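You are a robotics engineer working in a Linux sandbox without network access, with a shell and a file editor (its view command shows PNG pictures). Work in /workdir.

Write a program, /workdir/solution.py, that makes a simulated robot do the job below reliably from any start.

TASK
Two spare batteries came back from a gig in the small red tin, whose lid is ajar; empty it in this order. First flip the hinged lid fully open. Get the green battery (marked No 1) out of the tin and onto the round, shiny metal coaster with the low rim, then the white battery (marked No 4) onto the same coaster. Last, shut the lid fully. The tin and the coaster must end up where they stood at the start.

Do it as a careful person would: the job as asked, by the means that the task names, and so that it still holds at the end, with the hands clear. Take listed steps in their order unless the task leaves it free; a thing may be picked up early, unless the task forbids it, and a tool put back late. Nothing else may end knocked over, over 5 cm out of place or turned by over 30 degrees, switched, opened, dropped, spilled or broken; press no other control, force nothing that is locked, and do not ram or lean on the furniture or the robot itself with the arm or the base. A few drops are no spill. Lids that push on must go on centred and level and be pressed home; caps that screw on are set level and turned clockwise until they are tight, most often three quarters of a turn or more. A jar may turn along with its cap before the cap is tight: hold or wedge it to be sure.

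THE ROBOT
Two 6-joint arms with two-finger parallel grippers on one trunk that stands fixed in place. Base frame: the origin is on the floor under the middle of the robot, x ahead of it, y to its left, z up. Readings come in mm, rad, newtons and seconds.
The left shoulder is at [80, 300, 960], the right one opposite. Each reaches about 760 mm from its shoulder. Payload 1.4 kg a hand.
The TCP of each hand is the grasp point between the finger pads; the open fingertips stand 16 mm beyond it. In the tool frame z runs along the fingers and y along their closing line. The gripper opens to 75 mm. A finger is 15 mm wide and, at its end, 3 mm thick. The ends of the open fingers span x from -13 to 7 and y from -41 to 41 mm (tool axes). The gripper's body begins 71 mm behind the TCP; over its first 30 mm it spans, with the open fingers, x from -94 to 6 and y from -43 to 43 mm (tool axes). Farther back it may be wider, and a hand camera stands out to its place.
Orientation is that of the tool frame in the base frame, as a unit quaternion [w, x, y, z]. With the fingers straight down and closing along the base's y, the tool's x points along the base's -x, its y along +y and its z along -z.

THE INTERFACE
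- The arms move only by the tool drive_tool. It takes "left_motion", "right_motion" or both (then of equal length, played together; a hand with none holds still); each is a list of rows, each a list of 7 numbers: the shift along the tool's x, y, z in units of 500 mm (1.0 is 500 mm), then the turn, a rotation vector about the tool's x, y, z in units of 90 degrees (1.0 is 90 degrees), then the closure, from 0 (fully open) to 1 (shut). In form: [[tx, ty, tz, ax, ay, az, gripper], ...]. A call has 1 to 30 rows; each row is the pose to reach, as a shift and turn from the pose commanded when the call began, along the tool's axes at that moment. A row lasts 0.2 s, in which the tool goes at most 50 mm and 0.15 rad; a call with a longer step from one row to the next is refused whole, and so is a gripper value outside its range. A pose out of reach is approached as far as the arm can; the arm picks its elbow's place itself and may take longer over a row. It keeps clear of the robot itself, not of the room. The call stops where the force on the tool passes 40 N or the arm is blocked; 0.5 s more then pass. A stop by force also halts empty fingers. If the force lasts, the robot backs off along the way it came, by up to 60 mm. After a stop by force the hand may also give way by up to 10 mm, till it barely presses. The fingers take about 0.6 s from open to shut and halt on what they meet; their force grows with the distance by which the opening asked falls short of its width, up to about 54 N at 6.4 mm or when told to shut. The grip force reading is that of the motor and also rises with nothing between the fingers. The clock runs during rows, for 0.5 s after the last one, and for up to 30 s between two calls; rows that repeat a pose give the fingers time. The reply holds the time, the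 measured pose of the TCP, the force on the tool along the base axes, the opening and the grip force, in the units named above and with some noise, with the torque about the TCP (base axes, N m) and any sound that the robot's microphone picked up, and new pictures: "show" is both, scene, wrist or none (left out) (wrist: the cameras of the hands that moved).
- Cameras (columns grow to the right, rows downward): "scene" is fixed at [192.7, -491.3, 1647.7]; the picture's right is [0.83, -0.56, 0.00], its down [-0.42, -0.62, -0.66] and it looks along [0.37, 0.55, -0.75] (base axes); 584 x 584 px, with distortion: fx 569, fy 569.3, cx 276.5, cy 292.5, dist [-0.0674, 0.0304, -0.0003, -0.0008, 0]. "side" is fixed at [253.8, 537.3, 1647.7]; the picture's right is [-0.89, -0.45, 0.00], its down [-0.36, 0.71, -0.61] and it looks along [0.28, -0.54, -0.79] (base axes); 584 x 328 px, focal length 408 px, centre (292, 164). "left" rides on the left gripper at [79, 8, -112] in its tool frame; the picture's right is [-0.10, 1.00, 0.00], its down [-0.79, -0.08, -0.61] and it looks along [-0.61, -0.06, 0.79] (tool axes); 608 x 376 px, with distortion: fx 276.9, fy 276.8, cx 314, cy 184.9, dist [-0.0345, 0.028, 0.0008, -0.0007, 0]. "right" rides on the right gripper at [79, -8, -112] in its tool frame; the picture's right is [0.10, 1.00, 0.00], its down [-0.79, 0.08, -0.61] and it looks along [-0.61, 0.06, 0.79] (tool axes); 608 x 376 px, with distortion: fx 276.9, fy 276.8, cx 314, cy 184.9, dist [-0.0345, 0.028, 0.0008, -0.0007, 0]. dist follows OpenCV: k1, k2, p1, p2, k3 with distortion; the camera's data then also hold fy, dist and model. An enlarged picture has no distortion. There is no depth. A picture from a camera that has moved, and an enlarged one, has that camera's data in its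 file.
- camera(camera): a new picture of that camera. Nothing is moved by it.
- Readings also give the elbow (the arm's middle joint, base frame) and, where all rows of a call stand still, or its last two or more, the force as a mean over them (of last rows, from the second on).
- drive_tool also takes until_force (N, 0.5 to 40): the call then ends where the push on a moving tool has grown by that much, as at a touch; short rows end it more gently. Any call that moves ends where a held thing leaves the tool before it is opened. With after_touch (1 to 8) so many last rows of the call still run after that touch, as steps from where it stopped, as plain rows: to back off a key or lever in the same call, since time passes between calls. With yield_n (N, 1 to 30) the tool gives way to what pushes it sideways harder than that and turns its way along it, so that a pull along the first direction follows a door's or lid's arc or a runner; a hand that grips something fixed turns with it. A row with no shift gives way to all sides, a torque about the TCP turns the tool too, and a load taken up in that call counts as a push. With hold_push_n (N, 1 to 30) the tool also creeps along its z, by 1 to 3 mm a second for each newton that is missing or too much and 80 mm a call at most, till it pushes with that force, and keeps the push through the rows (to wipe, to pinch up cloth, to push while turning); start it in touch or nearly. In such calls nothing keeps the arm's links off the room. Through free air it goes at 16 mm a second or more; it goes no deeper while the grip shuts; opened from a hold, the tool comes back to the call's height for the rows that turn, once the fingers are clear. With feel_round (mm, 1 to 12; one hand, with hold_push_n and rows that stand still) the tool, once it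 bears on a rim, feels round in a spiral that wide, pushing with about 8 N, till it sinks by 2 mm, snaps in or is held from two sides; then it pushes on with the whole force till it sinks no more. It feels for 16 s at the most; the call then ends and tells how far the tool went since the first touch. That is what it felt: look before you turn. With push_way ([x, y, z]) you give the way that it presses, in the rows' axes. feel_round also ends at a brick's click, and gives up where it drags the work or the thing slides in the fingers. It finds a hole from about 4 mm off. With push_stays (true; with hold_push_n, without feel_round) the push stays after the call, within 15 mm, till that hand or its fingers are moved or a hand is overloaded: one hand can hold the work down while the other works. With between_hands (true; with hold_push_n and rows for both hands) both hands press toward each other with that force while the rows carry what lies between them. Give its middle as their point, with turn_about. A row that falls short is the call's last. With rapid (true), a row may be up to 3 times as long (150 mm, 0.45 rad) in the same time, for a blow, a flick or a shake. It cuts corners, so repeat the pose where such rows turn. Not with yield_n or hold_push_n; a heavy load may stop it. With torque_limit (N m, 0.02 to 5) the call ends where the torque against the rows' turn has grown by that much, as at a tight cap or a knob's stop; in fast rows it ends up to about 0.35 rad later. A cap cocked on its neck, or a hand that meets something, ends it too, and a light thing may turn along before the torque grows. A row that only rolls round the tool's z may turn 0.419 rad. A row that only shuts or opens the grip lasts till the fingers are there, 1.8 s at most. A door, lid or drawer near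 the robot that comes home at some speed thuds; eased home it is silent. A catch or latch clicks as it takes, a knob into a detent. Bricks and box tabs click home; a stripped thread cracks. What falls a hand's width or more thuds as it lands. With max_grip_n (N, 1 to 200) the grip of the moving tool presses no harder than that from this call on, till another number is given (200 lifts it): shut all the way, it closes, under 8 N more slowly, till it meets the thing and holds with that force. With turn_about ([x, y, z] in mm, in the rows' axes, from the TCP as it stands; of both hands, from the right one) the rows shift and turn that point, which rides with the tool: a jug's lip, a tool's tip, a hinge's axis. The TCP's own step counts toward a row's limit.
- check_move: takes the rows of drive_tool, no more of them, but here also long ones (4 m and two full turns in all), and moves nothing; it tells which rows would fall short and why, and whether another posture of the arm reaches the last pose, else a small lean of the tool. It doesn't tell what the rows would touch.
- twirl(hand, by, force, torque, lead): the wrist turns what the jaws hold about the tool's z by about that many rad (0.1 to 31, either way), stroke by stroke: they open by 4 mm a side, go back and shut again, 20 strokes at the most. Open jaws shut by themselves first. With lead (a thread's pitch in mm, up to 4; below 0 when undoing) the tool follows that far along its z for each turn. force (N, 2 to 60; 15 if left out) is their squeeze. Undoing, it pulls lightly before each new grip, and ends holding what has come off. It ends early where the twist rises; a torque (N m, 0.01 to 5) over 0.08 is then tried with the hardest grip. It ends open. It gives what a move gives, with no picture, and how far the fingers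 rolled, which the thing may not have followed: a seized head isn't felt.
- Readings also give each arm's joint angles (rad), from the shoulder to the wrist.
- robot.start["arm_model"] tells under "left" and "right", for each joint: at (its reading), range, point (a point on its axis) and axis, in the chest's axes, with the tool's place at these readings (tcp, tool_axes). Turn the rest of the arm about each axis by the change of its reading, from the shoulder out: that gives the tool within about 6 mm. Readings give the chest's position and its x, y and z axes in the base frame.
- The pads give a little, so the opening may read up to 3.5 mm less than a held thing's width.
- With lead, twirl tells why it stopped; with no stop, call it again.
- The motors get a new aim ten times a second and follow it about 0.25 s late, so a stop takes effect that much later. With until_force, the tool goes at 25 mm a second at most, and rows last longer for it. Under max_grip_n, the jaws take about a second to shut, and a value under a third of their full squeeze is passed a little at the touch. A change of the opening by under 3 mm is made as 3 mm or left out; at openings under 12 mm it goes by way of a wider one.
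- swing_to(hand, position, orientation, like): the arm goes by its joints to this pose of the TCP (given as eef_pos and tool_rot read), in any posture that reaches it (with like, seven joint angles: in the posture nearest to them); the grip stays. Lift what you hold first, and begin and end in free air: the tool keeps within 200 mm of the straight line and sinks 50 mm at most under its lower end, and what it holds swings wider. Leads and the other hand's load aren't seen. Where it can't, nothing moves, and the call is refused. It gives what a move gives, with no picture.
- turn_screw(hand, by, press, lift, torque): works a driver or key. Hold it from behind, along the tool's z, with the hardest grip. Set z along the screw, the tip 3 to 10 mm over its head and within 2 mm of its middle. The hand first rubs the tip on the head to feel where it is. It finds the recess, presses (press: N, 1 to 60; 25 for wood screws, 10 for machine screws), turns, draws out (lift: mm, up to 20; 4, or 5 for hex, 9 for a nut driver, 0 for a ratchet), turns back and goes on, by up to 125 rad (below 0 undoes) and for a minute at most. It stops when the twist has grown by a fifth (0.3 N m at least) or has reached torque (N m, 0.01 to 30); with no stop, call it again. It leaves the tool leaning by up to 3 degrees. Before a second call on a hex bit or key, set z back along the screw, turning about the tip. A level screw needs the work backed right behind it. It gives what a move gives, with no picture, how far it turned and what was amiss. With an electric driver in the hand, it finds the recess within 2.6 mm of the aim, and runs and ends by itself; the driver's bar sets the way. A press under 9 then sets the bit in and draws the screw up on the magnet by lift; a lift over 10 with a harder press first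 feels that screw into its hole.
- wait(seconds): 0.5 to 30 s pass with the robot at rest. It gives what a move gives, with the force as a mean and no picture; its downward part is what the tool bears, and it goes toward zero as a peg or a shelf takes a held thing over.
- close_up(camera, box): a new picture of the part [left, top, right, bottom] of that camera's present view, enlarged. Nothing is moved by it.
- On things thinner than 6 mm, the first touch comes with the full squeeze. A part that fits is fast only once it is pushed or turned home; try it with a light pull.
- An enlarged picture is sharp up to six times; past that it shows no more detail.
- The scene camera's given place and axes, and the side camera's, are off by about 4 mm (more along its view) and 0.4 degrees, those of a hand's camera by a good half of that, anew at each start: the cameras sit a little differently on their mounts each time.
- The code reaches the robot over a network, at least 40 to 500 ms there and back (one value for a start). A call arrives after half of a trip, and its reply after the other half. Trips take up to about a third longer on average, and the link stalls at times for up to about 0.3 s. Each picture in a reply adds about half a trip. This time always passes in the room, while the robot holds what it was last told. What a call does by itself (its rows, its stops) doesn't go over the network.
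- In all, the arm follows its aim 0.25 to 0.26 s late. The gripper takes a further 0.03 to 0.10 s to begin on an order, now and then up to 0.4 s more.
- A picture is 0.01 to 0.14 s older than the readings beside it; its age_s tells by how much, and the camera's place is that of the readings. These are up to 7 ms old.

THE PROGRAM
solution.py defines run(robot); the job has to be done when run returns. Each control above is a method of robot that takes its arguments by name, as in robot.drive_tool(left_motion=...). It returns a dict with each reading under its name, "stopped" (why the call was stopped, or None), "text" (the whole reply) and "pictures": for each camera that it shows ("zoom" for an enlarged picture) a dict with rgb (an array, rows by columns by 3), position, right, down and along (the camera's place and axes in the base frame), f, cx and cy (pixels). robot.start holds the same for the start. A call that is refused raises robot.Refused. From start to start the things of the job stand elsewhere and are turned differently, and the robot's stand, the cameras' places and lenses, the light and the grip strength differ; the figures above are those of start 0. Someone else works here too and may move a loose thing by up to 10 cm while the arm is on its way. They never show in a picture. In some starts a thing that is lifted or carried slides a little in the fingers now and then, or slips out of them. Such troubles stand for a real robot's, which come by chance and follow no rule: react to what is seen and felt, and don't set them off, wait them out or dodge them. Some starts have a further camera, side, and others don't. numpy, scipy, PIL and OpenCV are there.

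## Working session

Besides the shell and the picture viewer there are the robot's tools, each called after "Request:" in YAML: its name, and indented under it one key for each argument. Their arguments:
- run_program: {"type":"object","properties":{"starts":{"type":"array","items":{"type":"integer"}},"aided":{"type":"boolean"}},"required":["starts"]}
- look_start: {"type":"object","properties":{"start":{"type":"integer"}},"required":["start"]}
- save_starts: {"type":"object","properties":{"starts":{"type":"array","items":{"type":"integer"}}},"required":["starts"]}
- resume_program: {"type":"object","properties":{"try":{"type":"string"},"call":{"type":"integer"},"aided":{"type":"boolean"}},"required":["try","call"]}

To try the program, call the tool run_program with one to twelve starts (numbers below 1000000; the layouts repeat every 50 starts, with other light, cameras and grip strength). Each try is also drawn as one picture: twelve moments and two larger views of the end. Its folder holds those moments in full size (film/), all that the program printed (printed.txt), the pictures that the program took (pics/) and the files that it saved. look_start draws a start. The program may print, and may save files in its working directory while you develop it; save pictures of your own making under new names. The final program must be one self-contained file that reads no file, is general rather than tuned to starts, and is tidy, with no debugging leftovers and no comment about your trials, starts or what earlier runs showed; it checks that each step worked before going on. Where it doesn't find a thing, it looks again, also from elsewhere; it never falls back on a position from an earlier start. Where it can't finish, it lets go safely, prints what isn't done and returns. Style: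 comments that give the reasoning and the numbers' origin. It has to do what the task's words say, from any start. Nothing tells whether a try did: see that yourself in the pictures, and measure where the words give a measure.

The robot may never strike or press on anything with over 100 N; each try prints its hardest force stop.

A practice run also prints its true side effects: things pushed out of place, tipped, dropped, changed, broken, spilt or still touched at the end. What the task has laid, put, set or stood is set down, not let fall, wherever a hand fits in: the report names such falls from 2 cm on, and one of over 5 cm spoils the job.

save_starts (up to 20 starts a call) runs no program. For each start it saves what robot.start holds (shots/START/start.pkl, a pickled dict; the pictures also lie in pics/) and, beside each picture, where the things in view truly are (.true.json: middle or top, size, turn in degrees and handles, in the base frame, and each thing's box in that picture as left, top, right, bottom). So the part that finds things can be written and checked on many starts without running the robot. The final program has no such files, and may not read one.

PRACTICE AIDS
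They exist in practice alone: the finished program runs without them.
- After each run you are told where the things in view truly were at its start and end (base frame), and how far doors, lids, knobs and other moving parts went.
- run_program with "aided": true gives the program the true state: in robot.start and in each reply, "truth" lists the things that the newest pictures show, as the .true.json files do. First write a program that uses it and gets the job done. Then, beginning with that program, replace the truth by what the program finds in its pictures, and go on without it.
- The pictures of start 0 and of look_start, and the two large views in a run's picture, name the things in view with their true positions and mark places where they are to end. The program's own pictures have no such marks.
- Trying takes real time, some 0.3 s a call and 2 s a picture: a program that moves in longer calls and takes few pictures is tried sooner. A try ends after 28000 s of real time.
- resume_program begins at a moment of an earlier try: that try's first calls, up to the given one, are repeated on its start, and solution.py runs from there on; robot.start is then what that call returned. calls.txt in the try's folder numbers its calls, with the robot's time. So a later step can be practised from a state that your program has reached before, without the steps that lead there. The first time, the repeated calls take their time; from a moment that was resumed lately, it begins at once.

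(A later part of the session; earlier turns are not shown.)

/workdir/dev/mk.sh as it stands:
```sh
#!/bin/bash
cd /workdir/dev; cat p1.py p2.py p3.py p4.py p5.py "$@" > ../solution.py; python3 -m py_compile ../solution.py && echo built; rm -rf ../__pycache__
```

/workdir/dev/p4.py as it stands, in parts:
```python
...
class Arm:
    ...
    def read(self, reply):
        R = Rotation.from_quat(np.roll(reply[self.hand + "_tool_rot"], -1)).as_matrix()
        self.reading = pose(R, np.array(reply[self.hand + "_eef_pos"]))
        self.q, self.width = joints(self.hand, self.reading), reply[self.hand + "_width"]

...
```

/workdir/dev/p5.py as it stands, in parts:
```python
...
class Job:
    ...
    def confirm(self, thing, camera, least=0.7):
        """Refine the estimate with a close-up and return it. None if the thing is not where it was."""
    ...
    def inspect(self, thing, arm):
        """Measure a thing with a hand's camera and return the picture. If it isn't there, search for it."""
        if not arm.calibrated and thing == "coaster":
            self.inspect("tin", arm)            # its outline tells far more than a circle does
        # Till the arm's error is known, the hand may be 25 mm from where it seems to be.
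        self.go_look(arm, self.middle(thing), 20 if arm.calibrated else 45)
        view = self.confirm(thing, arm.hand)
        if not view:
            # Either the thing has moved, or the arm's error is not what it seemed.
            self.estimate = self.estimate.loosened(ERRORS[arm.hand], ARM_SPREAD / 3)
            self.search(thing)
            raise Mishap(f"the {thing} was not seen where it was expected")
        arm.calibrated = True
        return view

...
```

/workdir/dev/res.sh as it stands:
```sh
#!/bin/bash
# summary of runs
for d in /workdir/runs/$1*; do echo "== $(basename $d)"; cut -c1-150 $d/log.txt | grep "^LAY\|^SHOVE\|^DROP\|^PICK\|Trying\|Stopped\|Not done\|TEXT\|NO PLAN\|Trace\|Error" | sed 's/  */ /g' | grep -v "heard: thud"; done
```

```bash
cd /workdir/dev; python3 - <<'EOF'
s=open('p5.py').read()
old='''        view = self.confirm(thing, arm.hand)
        if not view:
'''
new='''        view = self.confirm(thing, arm.hand, 0.6 if thing == "tin" else 0.7)      # glare blurs the lid's edges
        if not view:
'''
assert old in s;s=s.replace(old,new);open('p5.py','w').write(s)
EOF
./mk.sh dbg.py; cd ../runs; ./../dev/res.sh 050_start535 | head -40;  for r in 050_start521 050_start548 050_start518; do echo == $r; grep -v "^    [lro]" $r/log.txt | grep -B3 -A12 "^Trying again: the fingers" | grep "green\|PICK" | cut -c1-100; done
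```

```text
built
== 050_start535
PICK green cost 5.6 w 20.0 at [609. 112.2 952.8]
LAY green cost 3.7 at [592.1 -3.2 941.6] yaw -15 twist 0 slope -0
Trying again: the tin was not seen where it was expected
Trying again: the tin was not seen where it was expected
PICK green cost 5.0 w 32.0 at [562.2 1.7 949.3]
LAY green cost 10.4 at [749.6 -38.7 950.3] yaw 46 twist -35 slope -3
TEXT stopped in row 10 (right hand): the held thing left the tool; the commanded pose is now the measured one
Trying again: the right arm stopped in row 10 (right hand): the held thing left the tool; the commanded pose is now the measured one
PICK green cost 4.9 w 32.0 at [621.8 -33.7 949.7]
LAY green cost 10.6 at [749.6 -38.6 950.7] yaw 46 twist -35 slope -3
TEXT stopped in row 8 (right hand): the held thing left the tool; the commanded pose is now the measured one
Trying again: the right arm stopped in row 8 (right hand): the held thing left the tool; the commanded pose is now the measured one
PICK green cost 5.0 w 32.0 at [653.6 -53.9 949.6]
Trying again: the fingers closed to 0 mm instead of on the green battery
PICK green cost 9.8 w 24.0 at [648.9 33.3 949.5]
LAY green cost 16.2 at [730.7 -22. 949.2] yaw 8 twist -45 slope 0
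PICK white cost 4.2 w 20.0 at [622.5 87.5 952.4]
LAY white cost 2.7 at [589. -5.8 941.2] yaw -15 twist 0 slope -0
PICK white cost 4.4 w 32.0 at [560.4 0.8 950.4]
TEXT stopped in row 11 (right hand): the held thing left the tool; the commanded pose is now the measured one
Trying again: the right arm stopped in row 11 (right hand): the held thing left the tool; the commanded pose is now the measured one
PICK white cost 3.1 w 32.0 at [556.3 8.4 950.4]
LAY white cost 13.2 at [732.4 5.7 949.2] yaw -18 twist 45 slope -0
== 050_start521
  [30] green 0.99 mat [582.7 -85.2 939.5] yaw -17 true None 0.3s
PICK green cost 4.9 w 32.0 at [555.3 -76.6 947.7]
Trying again: the fingers closed to 0 mm instead of on the green battery
  [36] green 0.43 mat [ 559.3 -164.2  939.5] yaw 63 true None 0.3s
  [39] green 0.83 mat [ 558.7 -163.8  939.4] yaw 65 true None 0.3s
== 050_start548
  [30] green 0.96 mat [596.5  -2.4 941.5] yaw -2 true None 0.3s
PICK green cost 4.9 w 32.0 at [567.8  -1.4 949.8]
Trying again: the fingers closed to 1 mm instead of on the green battery
  [36] green 0.63 mat [661.7 -65.6 941.8] yaw 62 true None 0.3s
  [39] green 0.90 mat [660.9 -65.6 941.7] yaw 61 true None 0.3s
== 050_start518
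  [29] green 0.96 mat [546.1 -66.3 940.1] yaw -18 true None 0.3s
PICK green cost 0.9 w 32.0 at [531.1 -61.4 949.2]
Trying again: the fingers closed to 0 mm instead of on the green battery
  [32] green 0.45 mat [501.9 -19.1 940.1] yaw -9 true None 0.3s
  [36] green 0.72 mat [502.4 -17.3 940.1] yaw -16 true None 0.3s
PICK green cost 0.9 w 32.0 at [487.2 -13.  949.3]
LAY green cost 3.0 at [672.1 -65.7 950.3] yaw 20 twist 0 slope -6
```

Request:
run_program:
  starts: [553,551,573,594,599,525,532,500]

```text
start 553: the program ran to its end; ended at 525 s after 223 calls; force stops 0; side effects: none; picture: runs/052_start553/film.png
truly, at the start (base frame, mm): pick tin lid middle [621.0, 1.0, 971.0], turned to 29.6 degrees (shut 0.0, open 115.0); rechargeable battery middle [608.0, 10.0, 942.0], turned -90.0 degrees; metal coaster middle [745.0, -70.0, 937.0], turned 71.0 degrees; rechargeable battery middle [633.0, -10.0, 942.0], turned -90.0 degrees; keypad zero key middle [620.0, 316.0, 946.0], slid to -0.0 (shut 0.0, open 2.0); keypad full stop key middle [620.0, 288.0, 946.0], slid to -0.0 (shut 0.0, open 2.0); clear key middle [620.0, 269.0, 946.0], slid to -0.0 (shut 0.0, open 2.0); right arrow key middle [620.0, 349.0, 946.0], slid to -0.0 (shut 0.0, open 2.0); down arrow key middle [620.0, 368.0, 946.0], slid to -0.0 (shut 0.0, open 2.0); left arrow key middle [620.0, 386.0, 946.0], slid to -0.0 (shut 0.0, open 2.0); keypad two key middle [640.0, 306.0, 947.0], slid to -0.0 (shut 0.0, open 2.0); keypad three key middle [640.0, 288.0, 947.0], slid to -0.0 (shut 0.0, open 2.0); keypad one key middle [640.0, 325.0, 947.0], slid to -0.0 (shut 0.0, open 2.0); keypad enter key middle [640.0, 269.0, 947.0], slid to -0.0 (shut 0.0, open 2.0); right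 control key middle [620.0, 416.0, 946.0], slid to -0.0 (shut 0.0, open 2.0); up arrow key middle [640.0, 368.0, 947.0], slid to -0.0 (shut 0.0, open 2.0)
truly, at the end (base frame, mm): pick tin lid middle [617.0, -3.0, 954.0], turned to -0.0 degrees (shut 0.0, open 115.0); rechargeable battery middle [745.0, -90.0, 948.0], turned 133.0 degrees; metal coaster middle [746.0, -69.0, 937.0], turned 71.0 degrees; rechargeable battery middle [727.0, -67.0, 948.0], turned -46.0 degrees; keypad full stop key middle [620.0, 288.0, 946.0], slid to -0.0 (shut 0.0, open 2.0); keypad zero key middle [620.0, 316.0, 946.0], slid to -0.0 (shut 0.0, open 2.0); clear key middle [620.0, 269.0, 946.0], slid to -0.0 (shut 0.0, open 2.0); right arrow key middle [620.0, 349.0, 946.0], slid to -0.0 (shut 0.0, open 2.0); down arrow key middle [620.0, 368.0, 946.0], slid to -0.0 (shut 0.0, open 2.0); left arrow key middle [620.0, 386.0, 946.0], slid to -0.0 (shut 0.0, open 2.0); keypad two key middle [640.0, 306.0, 947.0], slid to -0.0 (shut 0.0, open 2.0); keypad three key middle [640.0, 288.0, 947.0], slid to -0.0 (shut 0.0, open 2.0); keypad one key middle [640.0, 325.0, 947.0], slid to -0.0 (shut 0.0, open 2.0); keypad enter key middle [640.0, 269.0, 947.0], slid to -0.0 (shut 0.0, open 2.0); up arrow key middle [640.0, 368.0, 947.0], slid to -0.0 (shut 0.0, open 2.0); right control key middle [620.0, 416.0, 946.0], slid to -0.0 (shut 0.0, open 2.0)
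truly, parts that move: pick tin lid turns from 0 (shut) to 115 (open) degrees: 29.6 at the start, -0 to 114.7 on the way, -0 at the end; keypad zero key slides from 0 (shut) to 2 (open) mm: -0 at the start, -0 to -0 on the way, -0 at the end; keypad full stop key slides from 0 (shut) to 2 (open) mm: -0 at the start, -0 to -0 on the way, -0 at the end; clear key slides from 0 (shut) to 2 (open) mm: -0 at the start, -0 to -0 on the way, -0 at the end; right arrow key slides from 0 (shut) to 2 (open) mm: -0 at the start, -0 to -0 on the way, -0 at the end; down arrow key slides from 0 (shut) to 2 (open) mm: -0 at the start, -0 to -0 on the way, -0 at the end; left arrow key slides from 0 (shut) to 2 (open) mm: -0 at the start, -0 to -0 on the way, -0 at the end; keypad two key slides from 0 (shut) to 2 (open) mm: -0 at the start, -0 to -0 on the way, -0 at the end
Trying again: the fingers closed to 0 mm instead of on the green battery

start 551: the program ran to its end; ended at 422 s after 189 calls; force stops 0; side effects: none; picture: runs/052_start551/film.png
truly, at the start (base frame, mm): pick tin lid middle [621.0, 101.0, 971.0], turned to 29.6 degrees (shut 0.0, open 115.0); rechargeable battery middle [608.0, 110.0, 942.0], turned -90.0 degrees; metal coaster middle [777.0, -55.0, 937.0], turned -169.0 degrees; rechargeable battery middle [633.0, 90.0, 942.0], turned -90.0 degrees; clear key middle [620.0, 369.0, 946.0], slid to -0.0 (shut 0.0, open 2.0); keypad full stop key middle [620.0, 388.0, 946.0], slid to -0.0 (shut 0.0, open 2.0); keypad zero key middle [620.0, 416.0, 946.0], slid to -0.0 (shut 0.0, open 2.0); keypad enter key middle [640.0, 369.0, 947.0], slid to -0.0 (shut 0.0, open 2.0); keypad three key middle [640.0, 388.0, 947.0],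 slid to -0.0 (shut 0.0, open 2.0); keypad two key middle [640.0, 406.0, 947.0], slid to -0.0 (shut 0.0, open 2.0); right arrow key middle [620.0, 449.0, 946.0], slid to -0.0 (shut 0.0, open 2.0); keypad one key middle [640.0, 425.0, 947.0], slid to -0.0 (shut 0.0, open 2.0); keypad equals key middle [661.0, 369.0, 948.0], slid to -0.0 (shut 0.0, open 2.0); down arrow key middle [620.0, 468.0, 946.0], slid to -0.0 (shut 0.0, open 2.0); keypad six key middle [661.0, 388.0, 948.0], slid to -0.0 (shut 0.0, open 2.0); mouse pad middle [685.0, -301.0, 934.0], turned -90.0 degrees
truly, at the end (base frame, mm): pick tin lid middle [617.0, 97.0, 954.0], turned to -0.0 degrees (shut 0.0, open 115.0); rechargeable battery middle [787.0, -89.0, 948.0], turned -63.0 degrees; metal coaster middle [777.0, -55.0, 937.0], turned -169.0 degrees; rechargeable battery middle [760.0, -60.0, 948.0], turned -31.0 degrees; clear key middle [620.0, 369.0, 946.0], slid to -0.0 (shut 0.0, open 2.0); keypad full stop key middle [620.0, 388.0, 946.0], slid to -0.0 (shut 0.0, open 2.0); keypad enter key middle [640.0, 369.0, 947.0], slid to -0.0 (shut 0.0, open 2.0); keypad zero key middle [620.0, 416.0, 946.0], slid to -0.0 (shut 0.0, open 2.0); keypad three key middle [640.0, 388.0, 947.0], slid to -0.0 (shut 0.0, open 2.0); keypad two key middle [640.0, 406.0, 947.0], slid to -0.0 (shut 0.0, open 2.0); right arrow key middle [620.0, 449.0, 946.0], slid to -0.0 (shut 0.0, open 2.0); keypad equals key middle [661.0, 369.0, 948.0], slid to -0.0 (shut 0.0, open 2.0); keypad one key middle [640.0, 425.0, 947.0], slid to -0.0 (shut 0.0, open 2.0); keypad six key middle [661.0, 388.0, 948.0], slid to -0.0 (shut 0.0, open 2.0); down arrow key middle [620.0, 468.0, 946.0], slid to -0.0 (shut 0.0, open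 2.0); keypad five key middle [661.0, 406.0, 948.0], slid to -0.0 (shut 0.0, open 2.0)
truly, parts that move: pick tin lid turns from 0 (shut) to 115 (open) degrees: 29.6 at the start, -0 to 114.8 on the way, -0 at the end; clear key slides from 0 (shut) to 2 (open) mm: -0 at the start, -0 to -0 on the way, -0 at the end; keypad full stop key slides from 0 (shut) to 2 (open) mm: -0 at the start, -0 to -0 on the way, -0 at the end; keypad zero key slides from 0 (shut) to 2 (open) mm: -0 at the start, -0 to -0 on the way, -0 at the end; keypad enter key slides from 0 (shut) to 2 (open) mm: -0 at the start, -0 to -0 on the way, -0 at the end; keypad three key slides from 0 (shut) to 2 (open) mm: -0 at the start, -0 to -0 on the way, -0 at the end; keypad two key slides from 0 (shut) to 2 (open) mm: -0 at the start, -0 to -0 on the way, -0 at the end; right arrow key slides from 0 (shut) to 2 (open) mm: -0 at the start, -0 to -0 on the way, -0 at the end

start 573: the program ran to its end; ended at 470 s after 229 calls; force stops 0; side effects: none; picture: runs/052_start573/film.png
truly, at the start (base frame, mm): pick tin lid middle [621.0, 1.0, 971.0], turned to 29.6 degrees (shut 0.0, open 115.0); rechargeable battery middle [608.0, 10.0, 942.0], turned -90.0 degrees; metal coaster middle [779.0, -122.0, 937.0], turned -6.0 degrees; rechargeable battery middle [633.0, -10.0, 942.0], turned -90.0 degrees; keypad full stop key middle [620.0, 288.0, 946.0], slid to -0.0 (shut 0.0, open 2.0); keypad zero key middle [620.0, 316.0, 946.0], slid to -0.0 (shut 0.0, open 2.0); clear key middle [620.0, 269.0, 946.0], slid to -0.0 (shut 0.0, open 2.0); right arrow key middle [620.0, 349.0, 946.0], slid to -0.0 (shut 0.0, open 2.0); down arrow key middle [620.0, 368.0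, 946.0], slid to -0.0 (shut 0.0, open 2.0); left arrow key middle [620.0, 386.0, 946.0], slid to -0.0 (shut 0.0, open 2.0); keypad three key middle [640.0, 288.0, 947.0], slid to -0.0 (shut 0.0, open 2.0); keypad two key middle [640.0, 306.0, 947.0], slid to -0.0 (shut 0.0, open 2.0); keypad enter key middle [640.0, 269.0, 947.0], slid to -0.0 (shut 0.0, open 2.0); keypad one key middle [640.0, 325.0, 947.0], slid to -0.0 (shut 0.0, open 2.0); right control key middle [620.0, 416.0, 946.0], slid to -0.0 (shut 0.0, open 2.0); up arrow key middle [640.0, 368.0, 947.0], slid to -0.0 (shut 0.0, open 2.0)
truly, at the end (base frame, mm): pick tin lid middle [616.0, -2.0, 954.0], turned to -0.0 degrees (shut 0.0, open 115.0); rechargeable battery middle [783.0, -148.0, 948.0], turned -57.0 degrees; metal coaster middle [780.0, -121.0, 937.0], turned -5.0 degrees; rechargeable battery middle [761.0, -118.0, 948.0], turned -43.0 degrees; keypad full stop key middle [620.0, 288.0, 946.0], slid to -0.0 (shut 0.0, open 2.0); keypad zero key middle [620.0, 316.0, 946.0], slid to -0.0 (shut 0.0, open 2.0); clear key middle [620.0, 269.0, 946.0], slid to -0.0 (shut 0.0, open 2.0); right arrow key middle [620.0, 349.0, 946.0], slid to -0.0 (shut 0.0, open 2.0); down arrow key middle [620.0, 368.0, 946.0], slid to -0.0 (shut 0.0, open 2.0); keypad three key middle [640.0, 288.0, 947.0], slid to -0.0 (shut 0.0, open 2.0); keypad two key middle [640.0, 306.0, 947.0], slid to -0.0 (shut 0.0, open 2.0); left arrow key middle [620.0, 386.0, 946.0], slid to -0.0 (shut 0.0, open 2.0); keypad enter key middle [640.0, 269.0, 947.0], slid to -0.0 (shut 0.0, open 2.0); keypad one key middle [640.0, 325.0, 947.0], slid to -0.0 (shut 0.0, open 2.0); up arrow key middle [640.0, 368.0, 947.0], slid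 to -0.0 (shut 0.0, open 2.0); right control key middle [620.0, 416.0, 946.0], slid to -0.0 (shut 0.0, open 2.0)
truly, parts that move: pick tin lid turns from 0 (shut) to 115 (open) degrees: 29.6 at the start, -0 to 115 on the way, -0 at the end; keypad full stop key slides from 0 (shut) to 2 (open) mm: -0 at the start, -0 to -0 on the way, -0 at the end; keypad zero key slides from 0 (shut) to 2 (open) mm: -0 at the start, -0 to -0 on the way, -0 at the end; clear key slides from 0 (shut) to 2 (open) mm: -0 at the start, -0 to -0 on the way, -0 at the end; right arrow key slides from 0 (shut) to 2 (open) mm: -0 at the start, -0 to -0 on the way, -0 at the end; down arrow key slides from 0 (shut) to 2 (open) mm: -0 at the start, -0 to -0 on the way, -0 at the end; left arrow key slides from 0 (shut) to 2 (open) mm: -0 at the start, -0 to -0 on the way, -0 at the end; keypad three key slides from 0 (shut) to 2 (open) mm: -0 at the start, -0 to -0 on the way, -0 at the end
Trying again: the right arm stopped in row 10 (right hand): the held thing left the tool; the commanded pose is now the measured one

start 594: the program ran to its end; ended at 517 s after 248 calls; force stops 0; side effects: none; picture: runs/052_start594/film.png
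truly, at the start (base frame, mm): pick tin lid middle [571.0, 101.0, 971.0], turned to 29.6 degrees (shut 0.0, open 115.0); rechargeable battery middle [558.0, 110.0, 942.0], turned -90.0 degrees; metal coaster middle [734.0, -53.0, 937.0], turned 117.0 degrees; rechargeable battery middle [583.0, 90.0, 942.0], turned -90.0 degrees; clear key middle [570.0, 369.0, 946.0], slid to -0.0 (shut 0.0, open 2.0); keypad full stop key middle [570.0, 388.0, 946.0], slid to -0.0 (shut 0.0, open 2.0); keypad zero key middle [570.0, 416.0, 946.0], slid to -0.0 (shut 0.0, open 2.0); keypad enter key middle [590.0, 369.0, 947.0], slid to -0.0 (shut 0.0, open 2.0); keypad three key middle [590.0, 388.0, 947.0], slid to -0.0 (shut 0.0, open 2.0); right arrow key middle [570.0, 449.0, 946.0], slid to -0.0 (shut 0.0, open 2.0); keypad two key middle [590.0, 406.0, 947.0], slid to -0.0 (shut 0.0, open 2.0); keypad one key middle [590.0, 425.0, 947.0], slid to -0.0 (shut 0.0, open 2.0); down arrow key middle [570.0, 468.0, 946.0], slid to -0.0 (shut 0.0, open 2.0); keypad equals key middle [611.0, 369.0, 948.0], slid to -0.0 (shut 0.0, open 2.0); keypad six key middle [611.0, 388.0, 948.0], slid to -0.0 (shut 0.0, open 2.0); left arrow key middle [570.0, 486.0, 946.0], slid to -0.0 (shut 0.0, open 2.0)
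truly, at the end (base frame, mm): pick tin lid middle [567.0, 97.0, 954.0], turned to -0.0 degrees (shut 0.0, open 115.0); rechargeable battery middle [729.0, -76.0, 948.0], turned 135.0 degrees; metal coaster middle [734.0, -53.0, 937.0], turned 117.0 degrees; rechargeable battery middle [713.0, -52.0, 948.0], turned -45.0 degrees; clear key middle [570.0, 369.0, 946.0], slid to -0.0 (shut 0.0, open 2.0); keypad full stop key middle [570.0, 388.0, 946.0], slid to -0.0 (shut 0.0, open 2.0); keypad zero key middle [570.0, 416.0, 946.0], slid to -0.0 (shut 0.0, open 2.0); keypad enter key middle [590.0, 369.0, 947.0], slid to -0.0 (shut 0.0, open 2.0); keypad three key middle [590.0, 388.0, 947.0], slid to -0.0 (shut 0.0, open 2.0); keypad two key middle [590.0, 406.0, 947.0], slid to -0.0 (shut 0.0, open 2.0); right arrow key middle [570.0, 449.0, 946.0], slid to -0.0 (shut 0.0, open 2.0); keypad equals key middle [611.0, 369.0, 948.0], slid to -0.0 (shut 0.0, open 2.0); keypad one key middle [590.0, 425.0, 947.0], slid to -0.0 (shut 0.0, open 2.0); keypad six key middle [611.0, 388.0, 948.0], slid to -0.0 (shut 0.0, open 2.0); down arrow key middle [570.0, 468.0, 946.0], slid to -0.0 (shut 0.0, open 2.0); keypad five key middle [611.0, 406.0, 948.0], slid to -0.0 (shut 0.0, open 2.0)
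truly, parts that move: pick tin lid turns from 0 (shut) to 115 (open) degrees: 29.6 at the start, -0 to 115 on the way, -0 at the end; clear key slides from 0 (shut) to 2 (open) mm: -0 at the start, -0 to -0 on the way, -0 at the end; keypad full stop key slides from 0 (shut) to 2 (open) mm: -0 at the start, -0 to -0 on the way, -0 at the end; keypad zero key slides from 0 (shut) to 2 (open) mm: -0 at the start, -0 to -0 on the way, -0 at the end; keypad enter key slides from 0 (shut) to 2 (open) mm: -0 at the start, -0 to -0 on the way, -0 at the end; keypad three key slides from 0 (shut) to 2 (open) mm: -0 at the start, -0 to -0 on the way, -0 at the end; right arrow key slides from 0 (shut) to 2 (open) mm: -0 at the start, -0 to -0 on the way, -0 at the end; keypad two key slides from 0 (shut) to 2 (open) mm: -0 at the start, -0 to -0 on the way, -0 at the end
Trying again: the right arm stopped in row 10 (right hand): the held thing left the tool; the commanded pose is now the measured one
Trying again: the fingers closed to 1 mm instead of on the white battery

start 599: the program ran to its end; ended at 416 s after 192 calls; force stops 0; side effects: none; picture: runs/052_start599/film.png
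truly, at the start (base frame, mm): pick tin lid middle [621.0, 1.0, 971.0], turned to 29.6 degrees (shut 0.0, open 115.0); rechargeable battery middle [608.0, 10.0, 942.0], turned -90.0 degrees; metal coaster middle [733.0, -85.0, 937.0], turned -86.0 degrees; rechargeable battery middle [633.0, -10.0, 942.0], turned -90.0 degrees; keypad full stop key middle [620.0, 288.0, 946.0], slid to -0.0 (shut 0.0, open 2.0); keypad zero key middle [620.0, 316.0, 946.0], slid to -0.0 (shut 0.0, open 2.0); clear key middle [620.0, 269.0, 946.0], slid to -0.0 (shut 0.0, open 2.0); right arrow key middle [620.0, 349.0, 946.0], slid to -0.0 (shut 0.0, open 2.0); down arrow key middle [620.0, 368.0, 946.0], slid to -0.0 (shut 0.0, open 2.0); left arrow key middle [620.0, 386.0, 946.0], slid to -0.0 (shut 0.0, open 2.0); keypad two key middle [640.0, 306.0, 947.0], slid to -0.0 (shut 0.0, open 2.0); keypad three key middle [640.0, 288.0, 947.0], slid to -0.0 (shut 0.0, open 2.0); keypad one key middle [640.0, 325.0, 947.0], slid to -0.0 (shut 0.0, open 2.0); keypad enter key middle [640.0, 269.0, 947.0], slid to -0.0 (shut 0.0, open 2.0); right control key middle [620.0, 416.0, 946.0], slid to -0.0 (shut 0.0, open 2.0); up arrow key middle [640.0, 368.0, 947.0], slid to -0.0 (shut 0.0, open 2.0)
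truly, at the end (base frame, mm): pick tin lid middle [614.0, -5.0, 954.0], turned to -0.0 degrees (shut 0.0, open 115.0); rechargeable battery middle [731.0, -106.0, 948.0], turned -57.0 degrees; metal coaster middle [733.0, -85.0, 937.0], turned -86.0 degrees; rechargeable battery middle [717.0, -82.0, 948.0], turned -57.0 degrees; keypad full stop key middle [620.0, 288.0, 946.0], slid to -0.0 (shut 0.0, open 2.0); keypad zero key middle [620.0, 316.0, 946.0], slid to -0.0 (shut 0.0, open 2.0); clear key middle [620.0, 269.0, 946.0], slid to -0.0 (shut 0.0, open 2.0); right arrow key middle [620.0, 349.0, 946.0], slid to -0.0 (shut 0.0, open 2.0); down arrow key middle [620.0, 368.0, 946.0], slid to -0.0 (shut 0.0, open 2.0); left arrow key middle [620.0, 386.0, 946.0], slid to -0.0 (shut 0.0, open 2.0); keypad two key middle [640.0, 306.0, 947.0], slid to -0.0 (shut 0.0, open 2.0); keypad three key middle [640.0, 288.0, 947.0], slid to -0.0 (shut 0.0, open 2.0); keypad one key middle [640.0, 325.0, 947.0], slid to -0.0 (shut 0.0, open 2.0); keypad enter key middle [640.0, 269.0, 947.0], slid to -0.0 (shut 0.0, open 2.0); up arrow key middle [640.0, 368.0, 947.0], slid to -0.0 (shut 0.0, open 2.0); right control key middle [620.0, 416.0, 946.0], slid to -0.0 (shut 0.0, open 2.0)
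truly, parts that move: pick tin lid turns from 0 (shut) to 115 (open) degrees: 29.6 at the start, -0 to 115 on the way, -0 at the end; keypad full stop key slides from 0 (shut) to 2 (open) mm: -0 at the start, -0 to -0 on the way, -0 at the end; keypad zero key slides from 0 (shut) to 2 (open) mm: -0 at the start, -0 to -0 on the way, -0 at the end; clear key slides from 0 (shut) to 2 (open) mm: -0 at the start, -0 to -0 on the way, -0 at the end; right arrow key slides from 0 (shut) to 2 (open) mm: -0 at the start, -0 to -0 on the way, -0 at the end; down arrow key slides from 0 (shut) to 2 (open) mm: -0 at the start, -0 to -0 on the way, -0 at the end; left arrow key slides from 0 (shut) to 2 (open) mm: -0 at the start, -0 to -0 on the way, -0 at the end; keypad two key slides from 0 (shut) to 2 (open) mm: -0 at the start, -0 to -0 on the way, -0 at the end

start 525: the program ran to its end; ended at 332 s after 150 calls; force stops 0; side effects: none; picture: runs/052_start525/film.png
truly, at the start (base frame, mm): pick tin lid middle [571.0, 51.0, 971.0], turned to 29.6 degrees (shut 0.0, open 115.0); rechargeable battery middle [558.0, 60.0, 942.0], turned -90.0 degrees; metal coaster middle [711.0, -79.0, 937.0], turned -25.0 degrees; rechargeable battery middle [583.0, 40.0, 942.0], turned -90.0 degrees; clear key middle [570.0, 319.0, 946.0], slid to -0.0 (shut 0.0, open 2.0); keypad full stop key middle [570.0, 338.0, 946.0], slid to -0.0 (shut 0.0, open 2.0); keypad zero key middle [570.0, 366.0, 946.0], slid to -0.0 (shut 0.0, open 2.0); right arrow key middle [570.0, 399.0, 946.0], slid to -0.0 (shut 0.0, open 2.0); keypad enter key middle [590.0, 319.0, 947.0], slid to -0.0 (shut 0.0, open 2.0); keypad three key middle [590.0, 338.0, 947.0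], slid to -0.0 (shut 0.0, open 2.0); down arrow key middle [570.0, 418.0, 946.0], slid to -0.0 (shut 0.0, open 2.0); keypad two key middle [590.0, 356.0, 947.0], slid to -0.0 (shut 0.0, open 2.0); keypad one key middle [590.0, 375.0, 947.0], slid to -0.0 (shut 0.0, open 2.0); left arrow key middle [570.0, 436.0, 946.0], slid to -0.0 (shut 0.0, open 2.0); keypad equals key middle [611.0, 319.0, 948.0], slid to -0.0 (shut 0.0, open 2.0); keypad six key middle [611.0, 338.0, 948.0], slid to -0.0 (shut 0.0, open 2.0)
truly, at the end (base frame, mm): pick tin lid middle [566.0, 46.0, 954.0], turned to -0.0 degrees (shut 0.0, open 115.0); rechargeable battery middle [705.0, -96.0, 948.0], turned -71.0 degrees; metal coaster middle [711.0, -79.0, 937.0], turned -25.0 degrees; rechargeable battery middle [693.0, -69.0, 948.0], turned -70.0 degrees; clear key middle [570.0, 319.0, 946.0], slid to -0.0 (shut 0.0, open 2.0); keypad full stop key middle [570.0, 338.0, 946.0], slid to -0.0 (shut 0.0, open 2.0); keypad zero key middle [570.0, 366.0, 946.0], slid to -0.0 (shut 0.0, open 2.0); right arrow key middle [570.0, 399.0, 946.0], slid to -0.0 (shut 0.0, open 2.0); keypad enter key middle [590.0, 319.0, 947.0], slid to -0.0 (shut 0.0, open 2.0); keypad three key middle [590.0, 338.0, 947.0], slid to -0.0 (shut 0.0, open 2.0); keypad two key middle [590.0, 356.0, 947.0], slid to -0.0 (shut 0.0, open 2.0); down arrow key middle [570.0, 418.0, 946.0], slid to -0.0 (shut 0.0, open 2.0); keypad one key middle [590.0, 375.0, 947.0], slid to -0.0 (shut 0.0, open 2.0); left arrow key middle [570.0, 436.0, 946.0], slid to -0.0 (shut 0.0, open 2.0); keypad equals key middle [611.0, 319.0, 948.0], slid to -0.0 (shut 0.0, open 2.0); keypad six key middle [611.0, 338.0, 948.0], slid to -0.0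 (shut 0.0, open 2.0)
truly, parts that move: pick tin lid turns from 0 (shut) to 115 (open) degrees: 29.6 at the start, -0 to 113.6 on the way, -0 at the end; clear key slides from 0 (shut) to 2 (open) mm: -0 at the start, -0 to -0 on the way, -0 at the end; keypad full stop key slides from 0 (shut) to 2 (open) mm: -0 at the start, -0 to -0 on the way, -0 at the end; keypad zero key slides from 0 (shut) to 2 (open) mm: -0 at the start, -0 to -0 on the way, -0 at the end; right arrow key slides from 0 (shut) to 2 (open) mm: -0 at the start, -0 to -0 on the way, -0 at the end; keypad enter key slides from 0 (shut) to 2 (open) mm: -0 at the start, -0 to -0 on the way, -0 at the end; keypad three key slides from 0 (shut) to 2 (open) mm: -0 at the start, -0 to -0 on the way, -0 at the end; down arrow key slides from 0 (shut) to 2 (open) mm: -0 at the start, -0 to -0 on the way, -0 at the end

start 532: the program ran to its end; ended at 811 s after 352 calls; force stops 0; side effects: pick tin was pushed out of place; picture: runs/052_start532/film.png
truly, at the start (base frame, mm): pick tin lid middle [571.0, 51.0, 971.0], turned to 29.6 degrees (shut 0.0, open 115.0); rechargeable battery middle [558.0, 60.0, 942.0], turned -90.0 degrees; metal coaster middle [682.0, -103.0, 937.0], turned 27.0 degrees; rechargeable battery middle [583.0, 40.0, 942.0], turned -90.0 degrees; clear key middle [570.0, 319.0, 946.0], slid to -0.0 (shut 0.0, open 2.0); keypad full stop key middle [570.0, 338.0, 946.0], slid to -0.0 (shut 0.0, open 2.0); keypad zero key middle [570.0, 366.0, 946.0], slid to -0.0 (shut 0.0, open 2.0); right arrow key middle [570.0, 399.0, 946.0], slid to -0.0 (shut 0.0, open 2.0); keypad enter key middle [590.0, 319.0, 947.0], slid to -0.0 (shut 0.0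, open 2.0); keypad three key middle [590.0, 338.0, 947.0], slid to -0.0 (shut 0.0, open 2.0); down arrow key middle [570.0, 418.0, 946.0], slid to -0.0 (shut 0.0, open 2.0); keypad two key middle [590.0, 356.0, 947.0], slid to -0.0 (shut 0.0, open 2.0); keypad one key middle [590.0, 375.0, 947.0], slid to -0.0 (shut 0.0, open 2.0); left arrow key middle [570.0, 436.0, 946.0], slid to -0.0 (shut 0.0, open 2.0); keypad equals key middle [611.0, 319.0, 948.0], slid to -0.0 (shut 0.0, open 2.0); keypad six key middle [611.0, 338.0, 948.0], slid to -0.0 (shut 0.0, open 2.0)
truly, at the end (base frame, mm): pick tin lid middle [567.0, 46.0, 954.0], turned to -0.0 degrees (shut 0.0, open 115.0); rechargeable battery middle [667.0, -96.0, 948.0], turned -72.0 degrees; metal coaster middle [682.0, -103.0, 937.0], turned 27.0 degrees; rechargeable battery middle [681.0, -124.0, 948.0], turned 108.0 degrees; clear key middle [570.0, 319.0, 946.0], slid to -0.0 (shut 0.0, open 2.0); keypad full stop key middle [570.0, 338.0, 946.0], slid to -0.0 (shut 0.0, open 2.0); keypad zero key middle [570.0, 366.0, 946.0], slid to -0.0 (shut 0.0, open 2.0); keypad enter key middle [591.0, 319.0, 947.0], slid to -0.0 (shut 0.0, open 2.0); right arrow key middle [570.0, 399.0, 946.0], slid to -0.0 (shut 0.0, open 2.0); keypad three key middle [591.0, 338.0, 947.0], slid to -0.0 (shut 0.0, open 2.0); keypad two key middle [591.0, 356.0, 947.0], slid to -0.0 (shut 0.0, open 2.0); down arrow key middle [570.0, 418.0, 946.0], slid to -0.0 (shut 0.0, open 2.0); keypad one key middle [591.0, 375.0, 947.0], slid to -0.0 (shut 0.0, open 2.0); left arrow key middle [570.0, 436.0, 946.0], slid to -0.0 (shut 0.0, open 2.0); keypad equals key middle [611.0, 319.0, 948.0], slid to -0.0 (shut 0.0, open 2.0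); keypad six key middle [611.0, 338.0, 948.0], slid to -0.0 (shut 0.0, open 2.0)
truly, parts that move: pick tin lid turns from 0 (shut) to 115 (open) degrees: 29.6 at the start, -0 to 115 on the way, -0 at the end; clear key slides from 0 (shut) to 2 (open) mm: -0 at the start, -0 to -0 on the way, -0 at the end; keypad full stop key slides from 0 (shut) to 2 (open) mm: -0 at the start, -0 to -0 on the way, -0 at the end; keypad zero key slides from 0 (shut) to 2 (open) mm: -0 at the start, -0 to -0 on the way, -0 at the end; right arrow key slides from 0 (shut) to 2 (open) mm: -0 at the start, -0 to -0 on the way, -0 at the end; keypad enter key slides from 0 (shut) to 2 (open) mm: -0 at the start, -0 to -0 on the way, -0 at the end; keypad three key slides from 0 (shut) to 2 (open) mm: -0 at the start, -0 to -0 on the way, -0 at the end; down arrow key slides from 0 (shut) to 2 (open) mm: -0 at the start, -0 to -0 on the way, -0 at the end
Trying again: the left hand came down on something
Trying again: the right hand came down on something
Trying again: the right hand came down on something
Trying again: the right hand came down on something
Trying again: the right hand came down on something
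Trying again: the left hand came down on something
Trying again: the tin was not seen where it was expected

start 500: the program ran to its end; ended at 464 s after 217 calls; force stops 0; side effects: none; picture: runs/052_start500/film.png
truly, at the start (base frame, mm): pick tin lid middle [621.0, 101.0, 971.0], turned to 29.6 degrees (shut 0.0, open 115.0); rechargeable battery middle [608.0, 110.0, 942.0], turned -90.0 degrees; metal coaster middle [734.0, -16.0, 937.0], turned 169.0 degrees; rechargeable battery middle [633.0, 90.0, 942.0], turned -90.0 degrees; clear key middle [620.0, 369.0, 946.0], slid to -0.0 (shut 0.0, open 2.0); keypad full stop key middle [620.0, 388.0, 946.0], slid to -0.0 (shut 0.0, open 2.0); keypad zero key middle [620.0, 416.0, 946.0], slid to -0.0 (shut 0.0, open 2.0); keypad enter key middle [640.0, 369.0, 947.0], slid to -0.0 (shut 0.0, open 2.0); keypad three key middle [640.0, 388.0, 947.0], slid to -0.0 (shut 0.0, open 2.0); keypad two key middle [640.0, 406.0, 947.0], slid to -0.0 (shut 0.0, open 2.0); right arrow key middle [620.0, 449.0, 946.0], slid to -0.0 (shut 0.0, open 2.0); keypad one key middle [640.0, 425.0, 947.0], slid to -0.0 (shut 0.0, open 2.0); keypad equals key middle [661.0, 369.0, 948.0], slid to -0.0 (shut 0.0, open 2.0); down arrow key middle [620.0, 468.0, 946.0], slid to -0.0 (shut 0.0, open 2.0); keypad six key middle [661.0, 388.0, 948.0], slid to -0.0 (shut 0.0, open 2.0); mouse pad middle [685.0, -301.0, 934.0], turned -90.0 degrees
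truly, at the end (base frame, mm): pick tin lid middle [617.0, 97.0, 954.0], turned to -0.0 degrees (shut 0.0, open 115.0); rechargeable battery middle [735.0, -35.0, 948.0], turned -43.0 degrees; metal coaster middle [734.0, -16.0, 937.0], turned 169.0 degrees; rechargeable battery middle [718.0, -15.0, 948.0], turned -39.0 degrees; clear key middle [620.0, 369.0, 946.0], slid to -0.0 (shut 0.0, open 2.0); keypad full stop key middle [620.0, 388.0, 946.0], slid to -0.0 (shut 0.0, open 2.0); keypad enter key middle [640.0, 369.0, 947.0], slid to -0.0 (shut 0.0, open 2.0); keypad zero key middle [620.0, 416.0, 946.0], slid to -0.0 (shut 0.0, open 2.0); keypad three key middle [640.0, 388.0, 947.0], slid to -0.0 (shut 0.0, open 2.0); keypad two key middle [640.0, 406.0, 947.0], slid to -0.0 (shut 0.0, open 2.0); right arrow key middle [620.0, 449.0, 946.0], slid to -0.0 (shut 0.0, open 2.0); keypad equals key middle [661.0, 369.0, 948.0], slid to -0.0 (shut 0.0, open 2.0); keypad one key middle [640.0, 425.0, 947.0], slid to -0.0 (shut 0.0, open 2.0); keypad six key middle [661.0, 388.0, 948.0], slid to -0.0 (shut 0.0, open 2.0); down arrow key middle [620.0, 468.0, 946.0], slid to -0.0 (shut 0.0, open 2.0); keypad five key middle [661.0, 406.0, 948.0], slid to -0.0 (shut 0.0, open 2.0)
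truly, parts that move: pick tin lid turns from 0 (shut) to 115 (open) degrees: 29.6 at the start, -0 to 114.1 on the way, -0 at the end; clear key slides from 0 (shut) to 2 (open) mm: -0 at the start, -0 to -0 on the way, -0 at the end; keypad full stop key slides from 0 (shut) to 2 (open) mm: -0 at the start, -0 to -0 on the way, -0 at the end; keypad zero key slides from 0 (shut) to 2 (open) mm: -0 at the start, -0 to -0 on the way, -0 at the end; keypad enter key slides from 0 (shut) to 2 (open) mm: -0 at the start, -0 to -0 on the way, -0 at the end; keypad three key slides from 0 (shut) to 2 (open) mm: -0 at the start, -0 to -0 on the way, -0 at the end; keypad two key slides from 0 (shut) to 2 (open) mm: -0 at the start, -0 to -0 on the way, -0 at the end; right arrow key slides from 0 (shut) to 2 (open) mm: -0 at the start, -0 to -0 on the way, -0 at the end
Trying again: the fingers closed to 1 mm instead of on the white battery
```

```bash
cd /workdir/runs/052_start532; grep -v "^    [lro]\|fit coaster" log.txt | sed 's/ true None//; s/ co \[.*//; s/  */ /g' | awk '!/fit tin/ || NR%3==0' | cut -c1-100 | sed -n '5,90p'
```

```text
Done: open the lid
 [15] green 0.83 tin [562.2 64. 941.1] yaw 0 0.3s
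 [16] white 0.86 tin [586.8 43.5 941.1] yaw -1 0.4s
PLAN left 43/-8 -> right 50/9 4.6s
 [19] fit tin left q 1.00 s 1.6 tin [573.7 51.9] yaw -39.5 lid 113.2
 [20] green 0.83 tin [561.5 62.4 941.2] yaw -3 0.3s
 [21] white 0.97 tin [586.1 41.4 941.2] yaw -4 0.4s
PICK green cost 9.0 w 20.0 at [562.7 63.9 950.3]
LAY green cost 2.1 at [529.2 -49.8 939.5] yaw -15 twist 0 slope -0
 [23] fit tin left q 0.88 s 0.5 tin [572.8 52.2] yaw -39.5 lid 113.3
 [25] green 0.81 mat [527.4 -48.2 939.4] yaw -17 0.3s
PLAN right 43/9 -> right 43/9 2.3s
 [27] fit tin right q 0.88 s 1.2 tin [573. 51.4] yaw -39.7 lid 113.6
 [29] green 0.89 mat [527.7 -48.3 939.3] yaw -16 0.3s
PICK green cost 1.1 w 32.0 at [512.5 -43.9 948.4]
LAY green cost 3.3 at [670.6 -93.9 949.5] yaw 18 twist 0 slope -6
 [33] green 0.78 coaster [669.8 -93.4 947.3] yaw 17 0.3s
Done: lay the green battery on the coaster
 [35] green 0.78 coaster [669.7 -93.4 947.3] yaw 17 0.3s
 [37] white 1.06 tin [585.1 43. 941.3] yaw -4 0.3s
PLAN left 43/-8 -> right 50/9 3.1s
 [39] green 0.74 coaster [670.5 -94.7 947.2] yaw 18 0.3s
 [41] white 1.04 tin [585.5 41.7 941.2] yaw 0 0.3s
PICK white cost 2.9 w 20.0 at [586.6 41.7 950.4]
 [43] fit tin left q 1.00 s 0.6 tin [573. 51.8] yaw -39.8 lid 113.7
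LAY white cost 2.1 at [529.1 -50.1 939.3] yaw -15 twist 0 slope -0
Trying again: the left hand came down on something
 [45] green 0.06 coaster [653. -94.4 947.3] yaw 40 0.3s
LAY white cost 2.1 at [528.9 -50.2 939.3] yaw -15 twist 0 slope -0
 [47] green 0.75 coaster [670.9 -94.4 947.2] yaw 18 0.3s
 [48] fit tin left q 0.19 s 5.4 tin [577.3 44.5] yaw -42.0 lid 113.7
 [50] white 0.85 mat [535.6 -30. 939.3] yaw -18 0.4s
PLAN right 50/9 -> right 50/9 1.6s
 [52] green 0.80 coaster [670.4 -94.4 947.3] yaw 18 0.3s
 [55] white 1.01 mat [533.6 -29.1 939.3] yaw -21 0.5s
PICK white cost 3.4 w 32.0 at [518. -23.2 947.6]
Trying again: the right hand came down on something
 [57] green 0.79 coaster [670.3 -94.5 947.3] yaw 17 0.3s
 [58] fit tin right q 0.06 s 10.1 tin [572.7 40.2] yaw -42.1 lid 113.7
 [60] white 0.95 mat [535.1 -24.7 939.3] yaw -35 0.4s
PLAN right 50/9 -> right 50/9 1.6s
 [62] green 0.81 coaster [670.4 -94.4 947.3] yaw 17 0.3s
 [65] white 0.93 mat [535.1 -25.4 939.3] yaw -32 0.5s
PICK white cost 5.0 w 32.0 at [520.6 -17.2 947.6]
Trying again: the right hand came down on something
 [67] green 0.78 coaster [670.4 -94.4 947.3] yaw 16 0.3s
 [68] fit tin right q 0.03 s 10.3 tin [571.8 37.9] yaw -45.2 lid 113.7
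 [70] white 0.78 mat [559.1 -14.8 939.3] yaw -60 0.5s
PLAN right 50/9 -> right 50/9 2.2s
 [72] green 0.79 coaster [670.2 -94.4 947.3] yaw 16 0.3s
 [75] white 0.99 mat [559.5 -14.3 939.3] yaw -62 0.4s
PICK white cost 13.5 w 48.0 at [561.9 -29.6 947.5]
Trying again: the right hand came down on something
 [77] green 0.80 coaster [670.4 -94.4 947.2] yaw 17 0.3s
 [78] fit tin right q 0.06 s 4.3 tin [573.5 46.6] yaw -40.4 lid 113.7
 [80] white 1.07 mat [560.5 -11.8 939.2] yaw -55 0.4s
PLAN right 50/0 -> right 50/0 2.1s
 [82] green 0.80 coaster [670.3 -94.5 947.2] yaw 17 0.3s
 [85] white 1.07 mat [559. -8.9 939.2] yaw -54 0.5s
PICK white cost 14.5 w 32.0 at [551.3 -7.5 947.5]
Trying again: the right hand came down on something
 [87] green 0.79 coaster [670.1 -94.1 947.2] yaw 16 0.3s
 [88] fit tin right q 0.08 s 11.0 tin [568.2 40.8] yaw -42.2 lid 113.5
 [90] white 0.76 mat [575. -3.6 939.2] yaw -54 0.5s
PLAN left 43/21 -> left 43/21 2.6s
 [92] green 0.89 coaster [669.7 -93.9 947.2] yaw 18 0.3s
 [95] white 0.99 mat [572.4 -4.9 939.2] yaw -58 0.3s
PICK white cost 12.5 w 40.0 at [558.2 19.7 948.3]
Trying again: the left hand came down on something
 [97] green 0.84 coaster [669.6 -94.9 947.2] yaw 16 0.3s
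 [98] fit tin left q 0.05 s 6.3 tin [570.5 42.8] yaw -40.2 lid 113.7
 [100] white 0.56 tin [580.3 6.1 941.3] yaw -73 0.5s
 [102] fit tin scene q 0.98 s 5.6 tin [566.4 15. ] yaw -78.5 lid 114.8
Trying again: the tin was not seen where it was expected
 [104] green 0.93 coaster [669.3 -94. 947.4] yaw 17 0.3s
 [105] fit tin left q 0.87 s 1.5 tin [566.2 15. ] yaw -78.5 lid 114.4
 [106] white 0.81 tin [580.5 7.1 941.5] yaw -75 0.3s
PLAN left 43/21 -> right 50/9 2.2s
 [108] green 0.94 coaster [669.1 -94.3 947.5] yaw 16 0.3s
 [110] white 0.96 tin [580.2 7.2 941.5] yaw -73 0.3s
PICK white cost 8.4 w 24.0 at [568.5 32.3 950.7]
LAY white cost 2.3 at [ 525.4 -118.5 939.6] yaw -30 twist 0 slope -0
 [113] green 0.93 coaster [669. -94.2 947.6] yaw 16 0.3s
 [116] white 1.01 mat [ 525.5 -123.4 939.6] yaw -31 0.7s
PLAN right 50/9 -> right 50/9 1.7s
 [118] green 0.79 coaster [669.8 -94.6 947.5] yaw 16 0.3s
```

```bash
cd /workdir/runs/052_start532; grep -n -A14 "^PICK white cost 2.9" log.txt | cut -c1-130; python3 - <<'EOF'
import cv2,numpy as np,glob
ims=[cv2.resize(cv2.imread(glob.glob(f'd{n}_*')[0]),(456,282)) for n in (43,44,48,50,60,70)]
cv2.imwrite('/tmp/t.png',np.vstack([np.hstack(ims[:3]),np.hstack(ims[3:])]))
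EOF
```

```text
105:PICK white cost 2.9 w 20.0 at [586.6  41.7 950.4]
106-    open 20.0 -> 17.8 t 221.5
107-    left to [581.3  36.3 989.1] miss [-0.5 -1.4  0.7] w 20.3 t 226.9 F [6.0, -4.3, 3.0]
108-  [42] fit tin left q 0.99 s 1.1 tin [573.   51.8] yaw -39.8 lid 113.7 co [ 685.1 -102.1] desk 932.3 0.1s
109-    left to [580.4  35.  990. ] miss [-0.5 -0.3  1.4] w 17.8 t 229.3 F [3.7, -1.8, 1.7]
110-  [43] fit tin left q 1.00 s 0.6 tin [573.   51.8] yaw -39.8 lid 113.7 co [ 685.1 -102.1] desk 932.3 0.1s
111-    left to [580.3  34.1 990.4] miss [0.8 1.3 5. ] w 17.8 t 231.8 F [10.3, -6.6, 2.4]
112-    left to [580.3  34.1 990.4] miss [-1.2 -1.  -2.3] w 17.8 t 234.1 F [10.2, -7.5, 3.2]
113-    left to [580.3  34.1 990.4] miss [ 0.7 -0.4  2.8] w 17.8 t 236.1 F [1.9, 0.3, 0.1]
114-    left to [581.   33.7 956.5] miss [-1.6  0.4 -3. ] w 17.8 t 239.5 F [1.1, -1.2, 2.3]
115-    open 0.0 -> 12.9 t 241.2
116-    left to [580.3  34.1 990.4] miss [ 3.1 -0.8  6.7] w 12.9 t 244.7 F [1.2, -0.8, -2.3]
117-LAY white cost 2.1 at [529.1 -50.1 939.3] yaw -15 twist 0 slope -0
118-    left to [522.7 -57.8 988.9] miss [ 1.1 -0.4  2.4] w 12.9 t 248.2 F [2.4, -2.3, -0.5]
119-    left to [522.7 -57.8 988.9] miss [ 0.8 -0.9  1.7] w 12.9 t 249.6 F [-0.8, 0.0, -2.1]
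```

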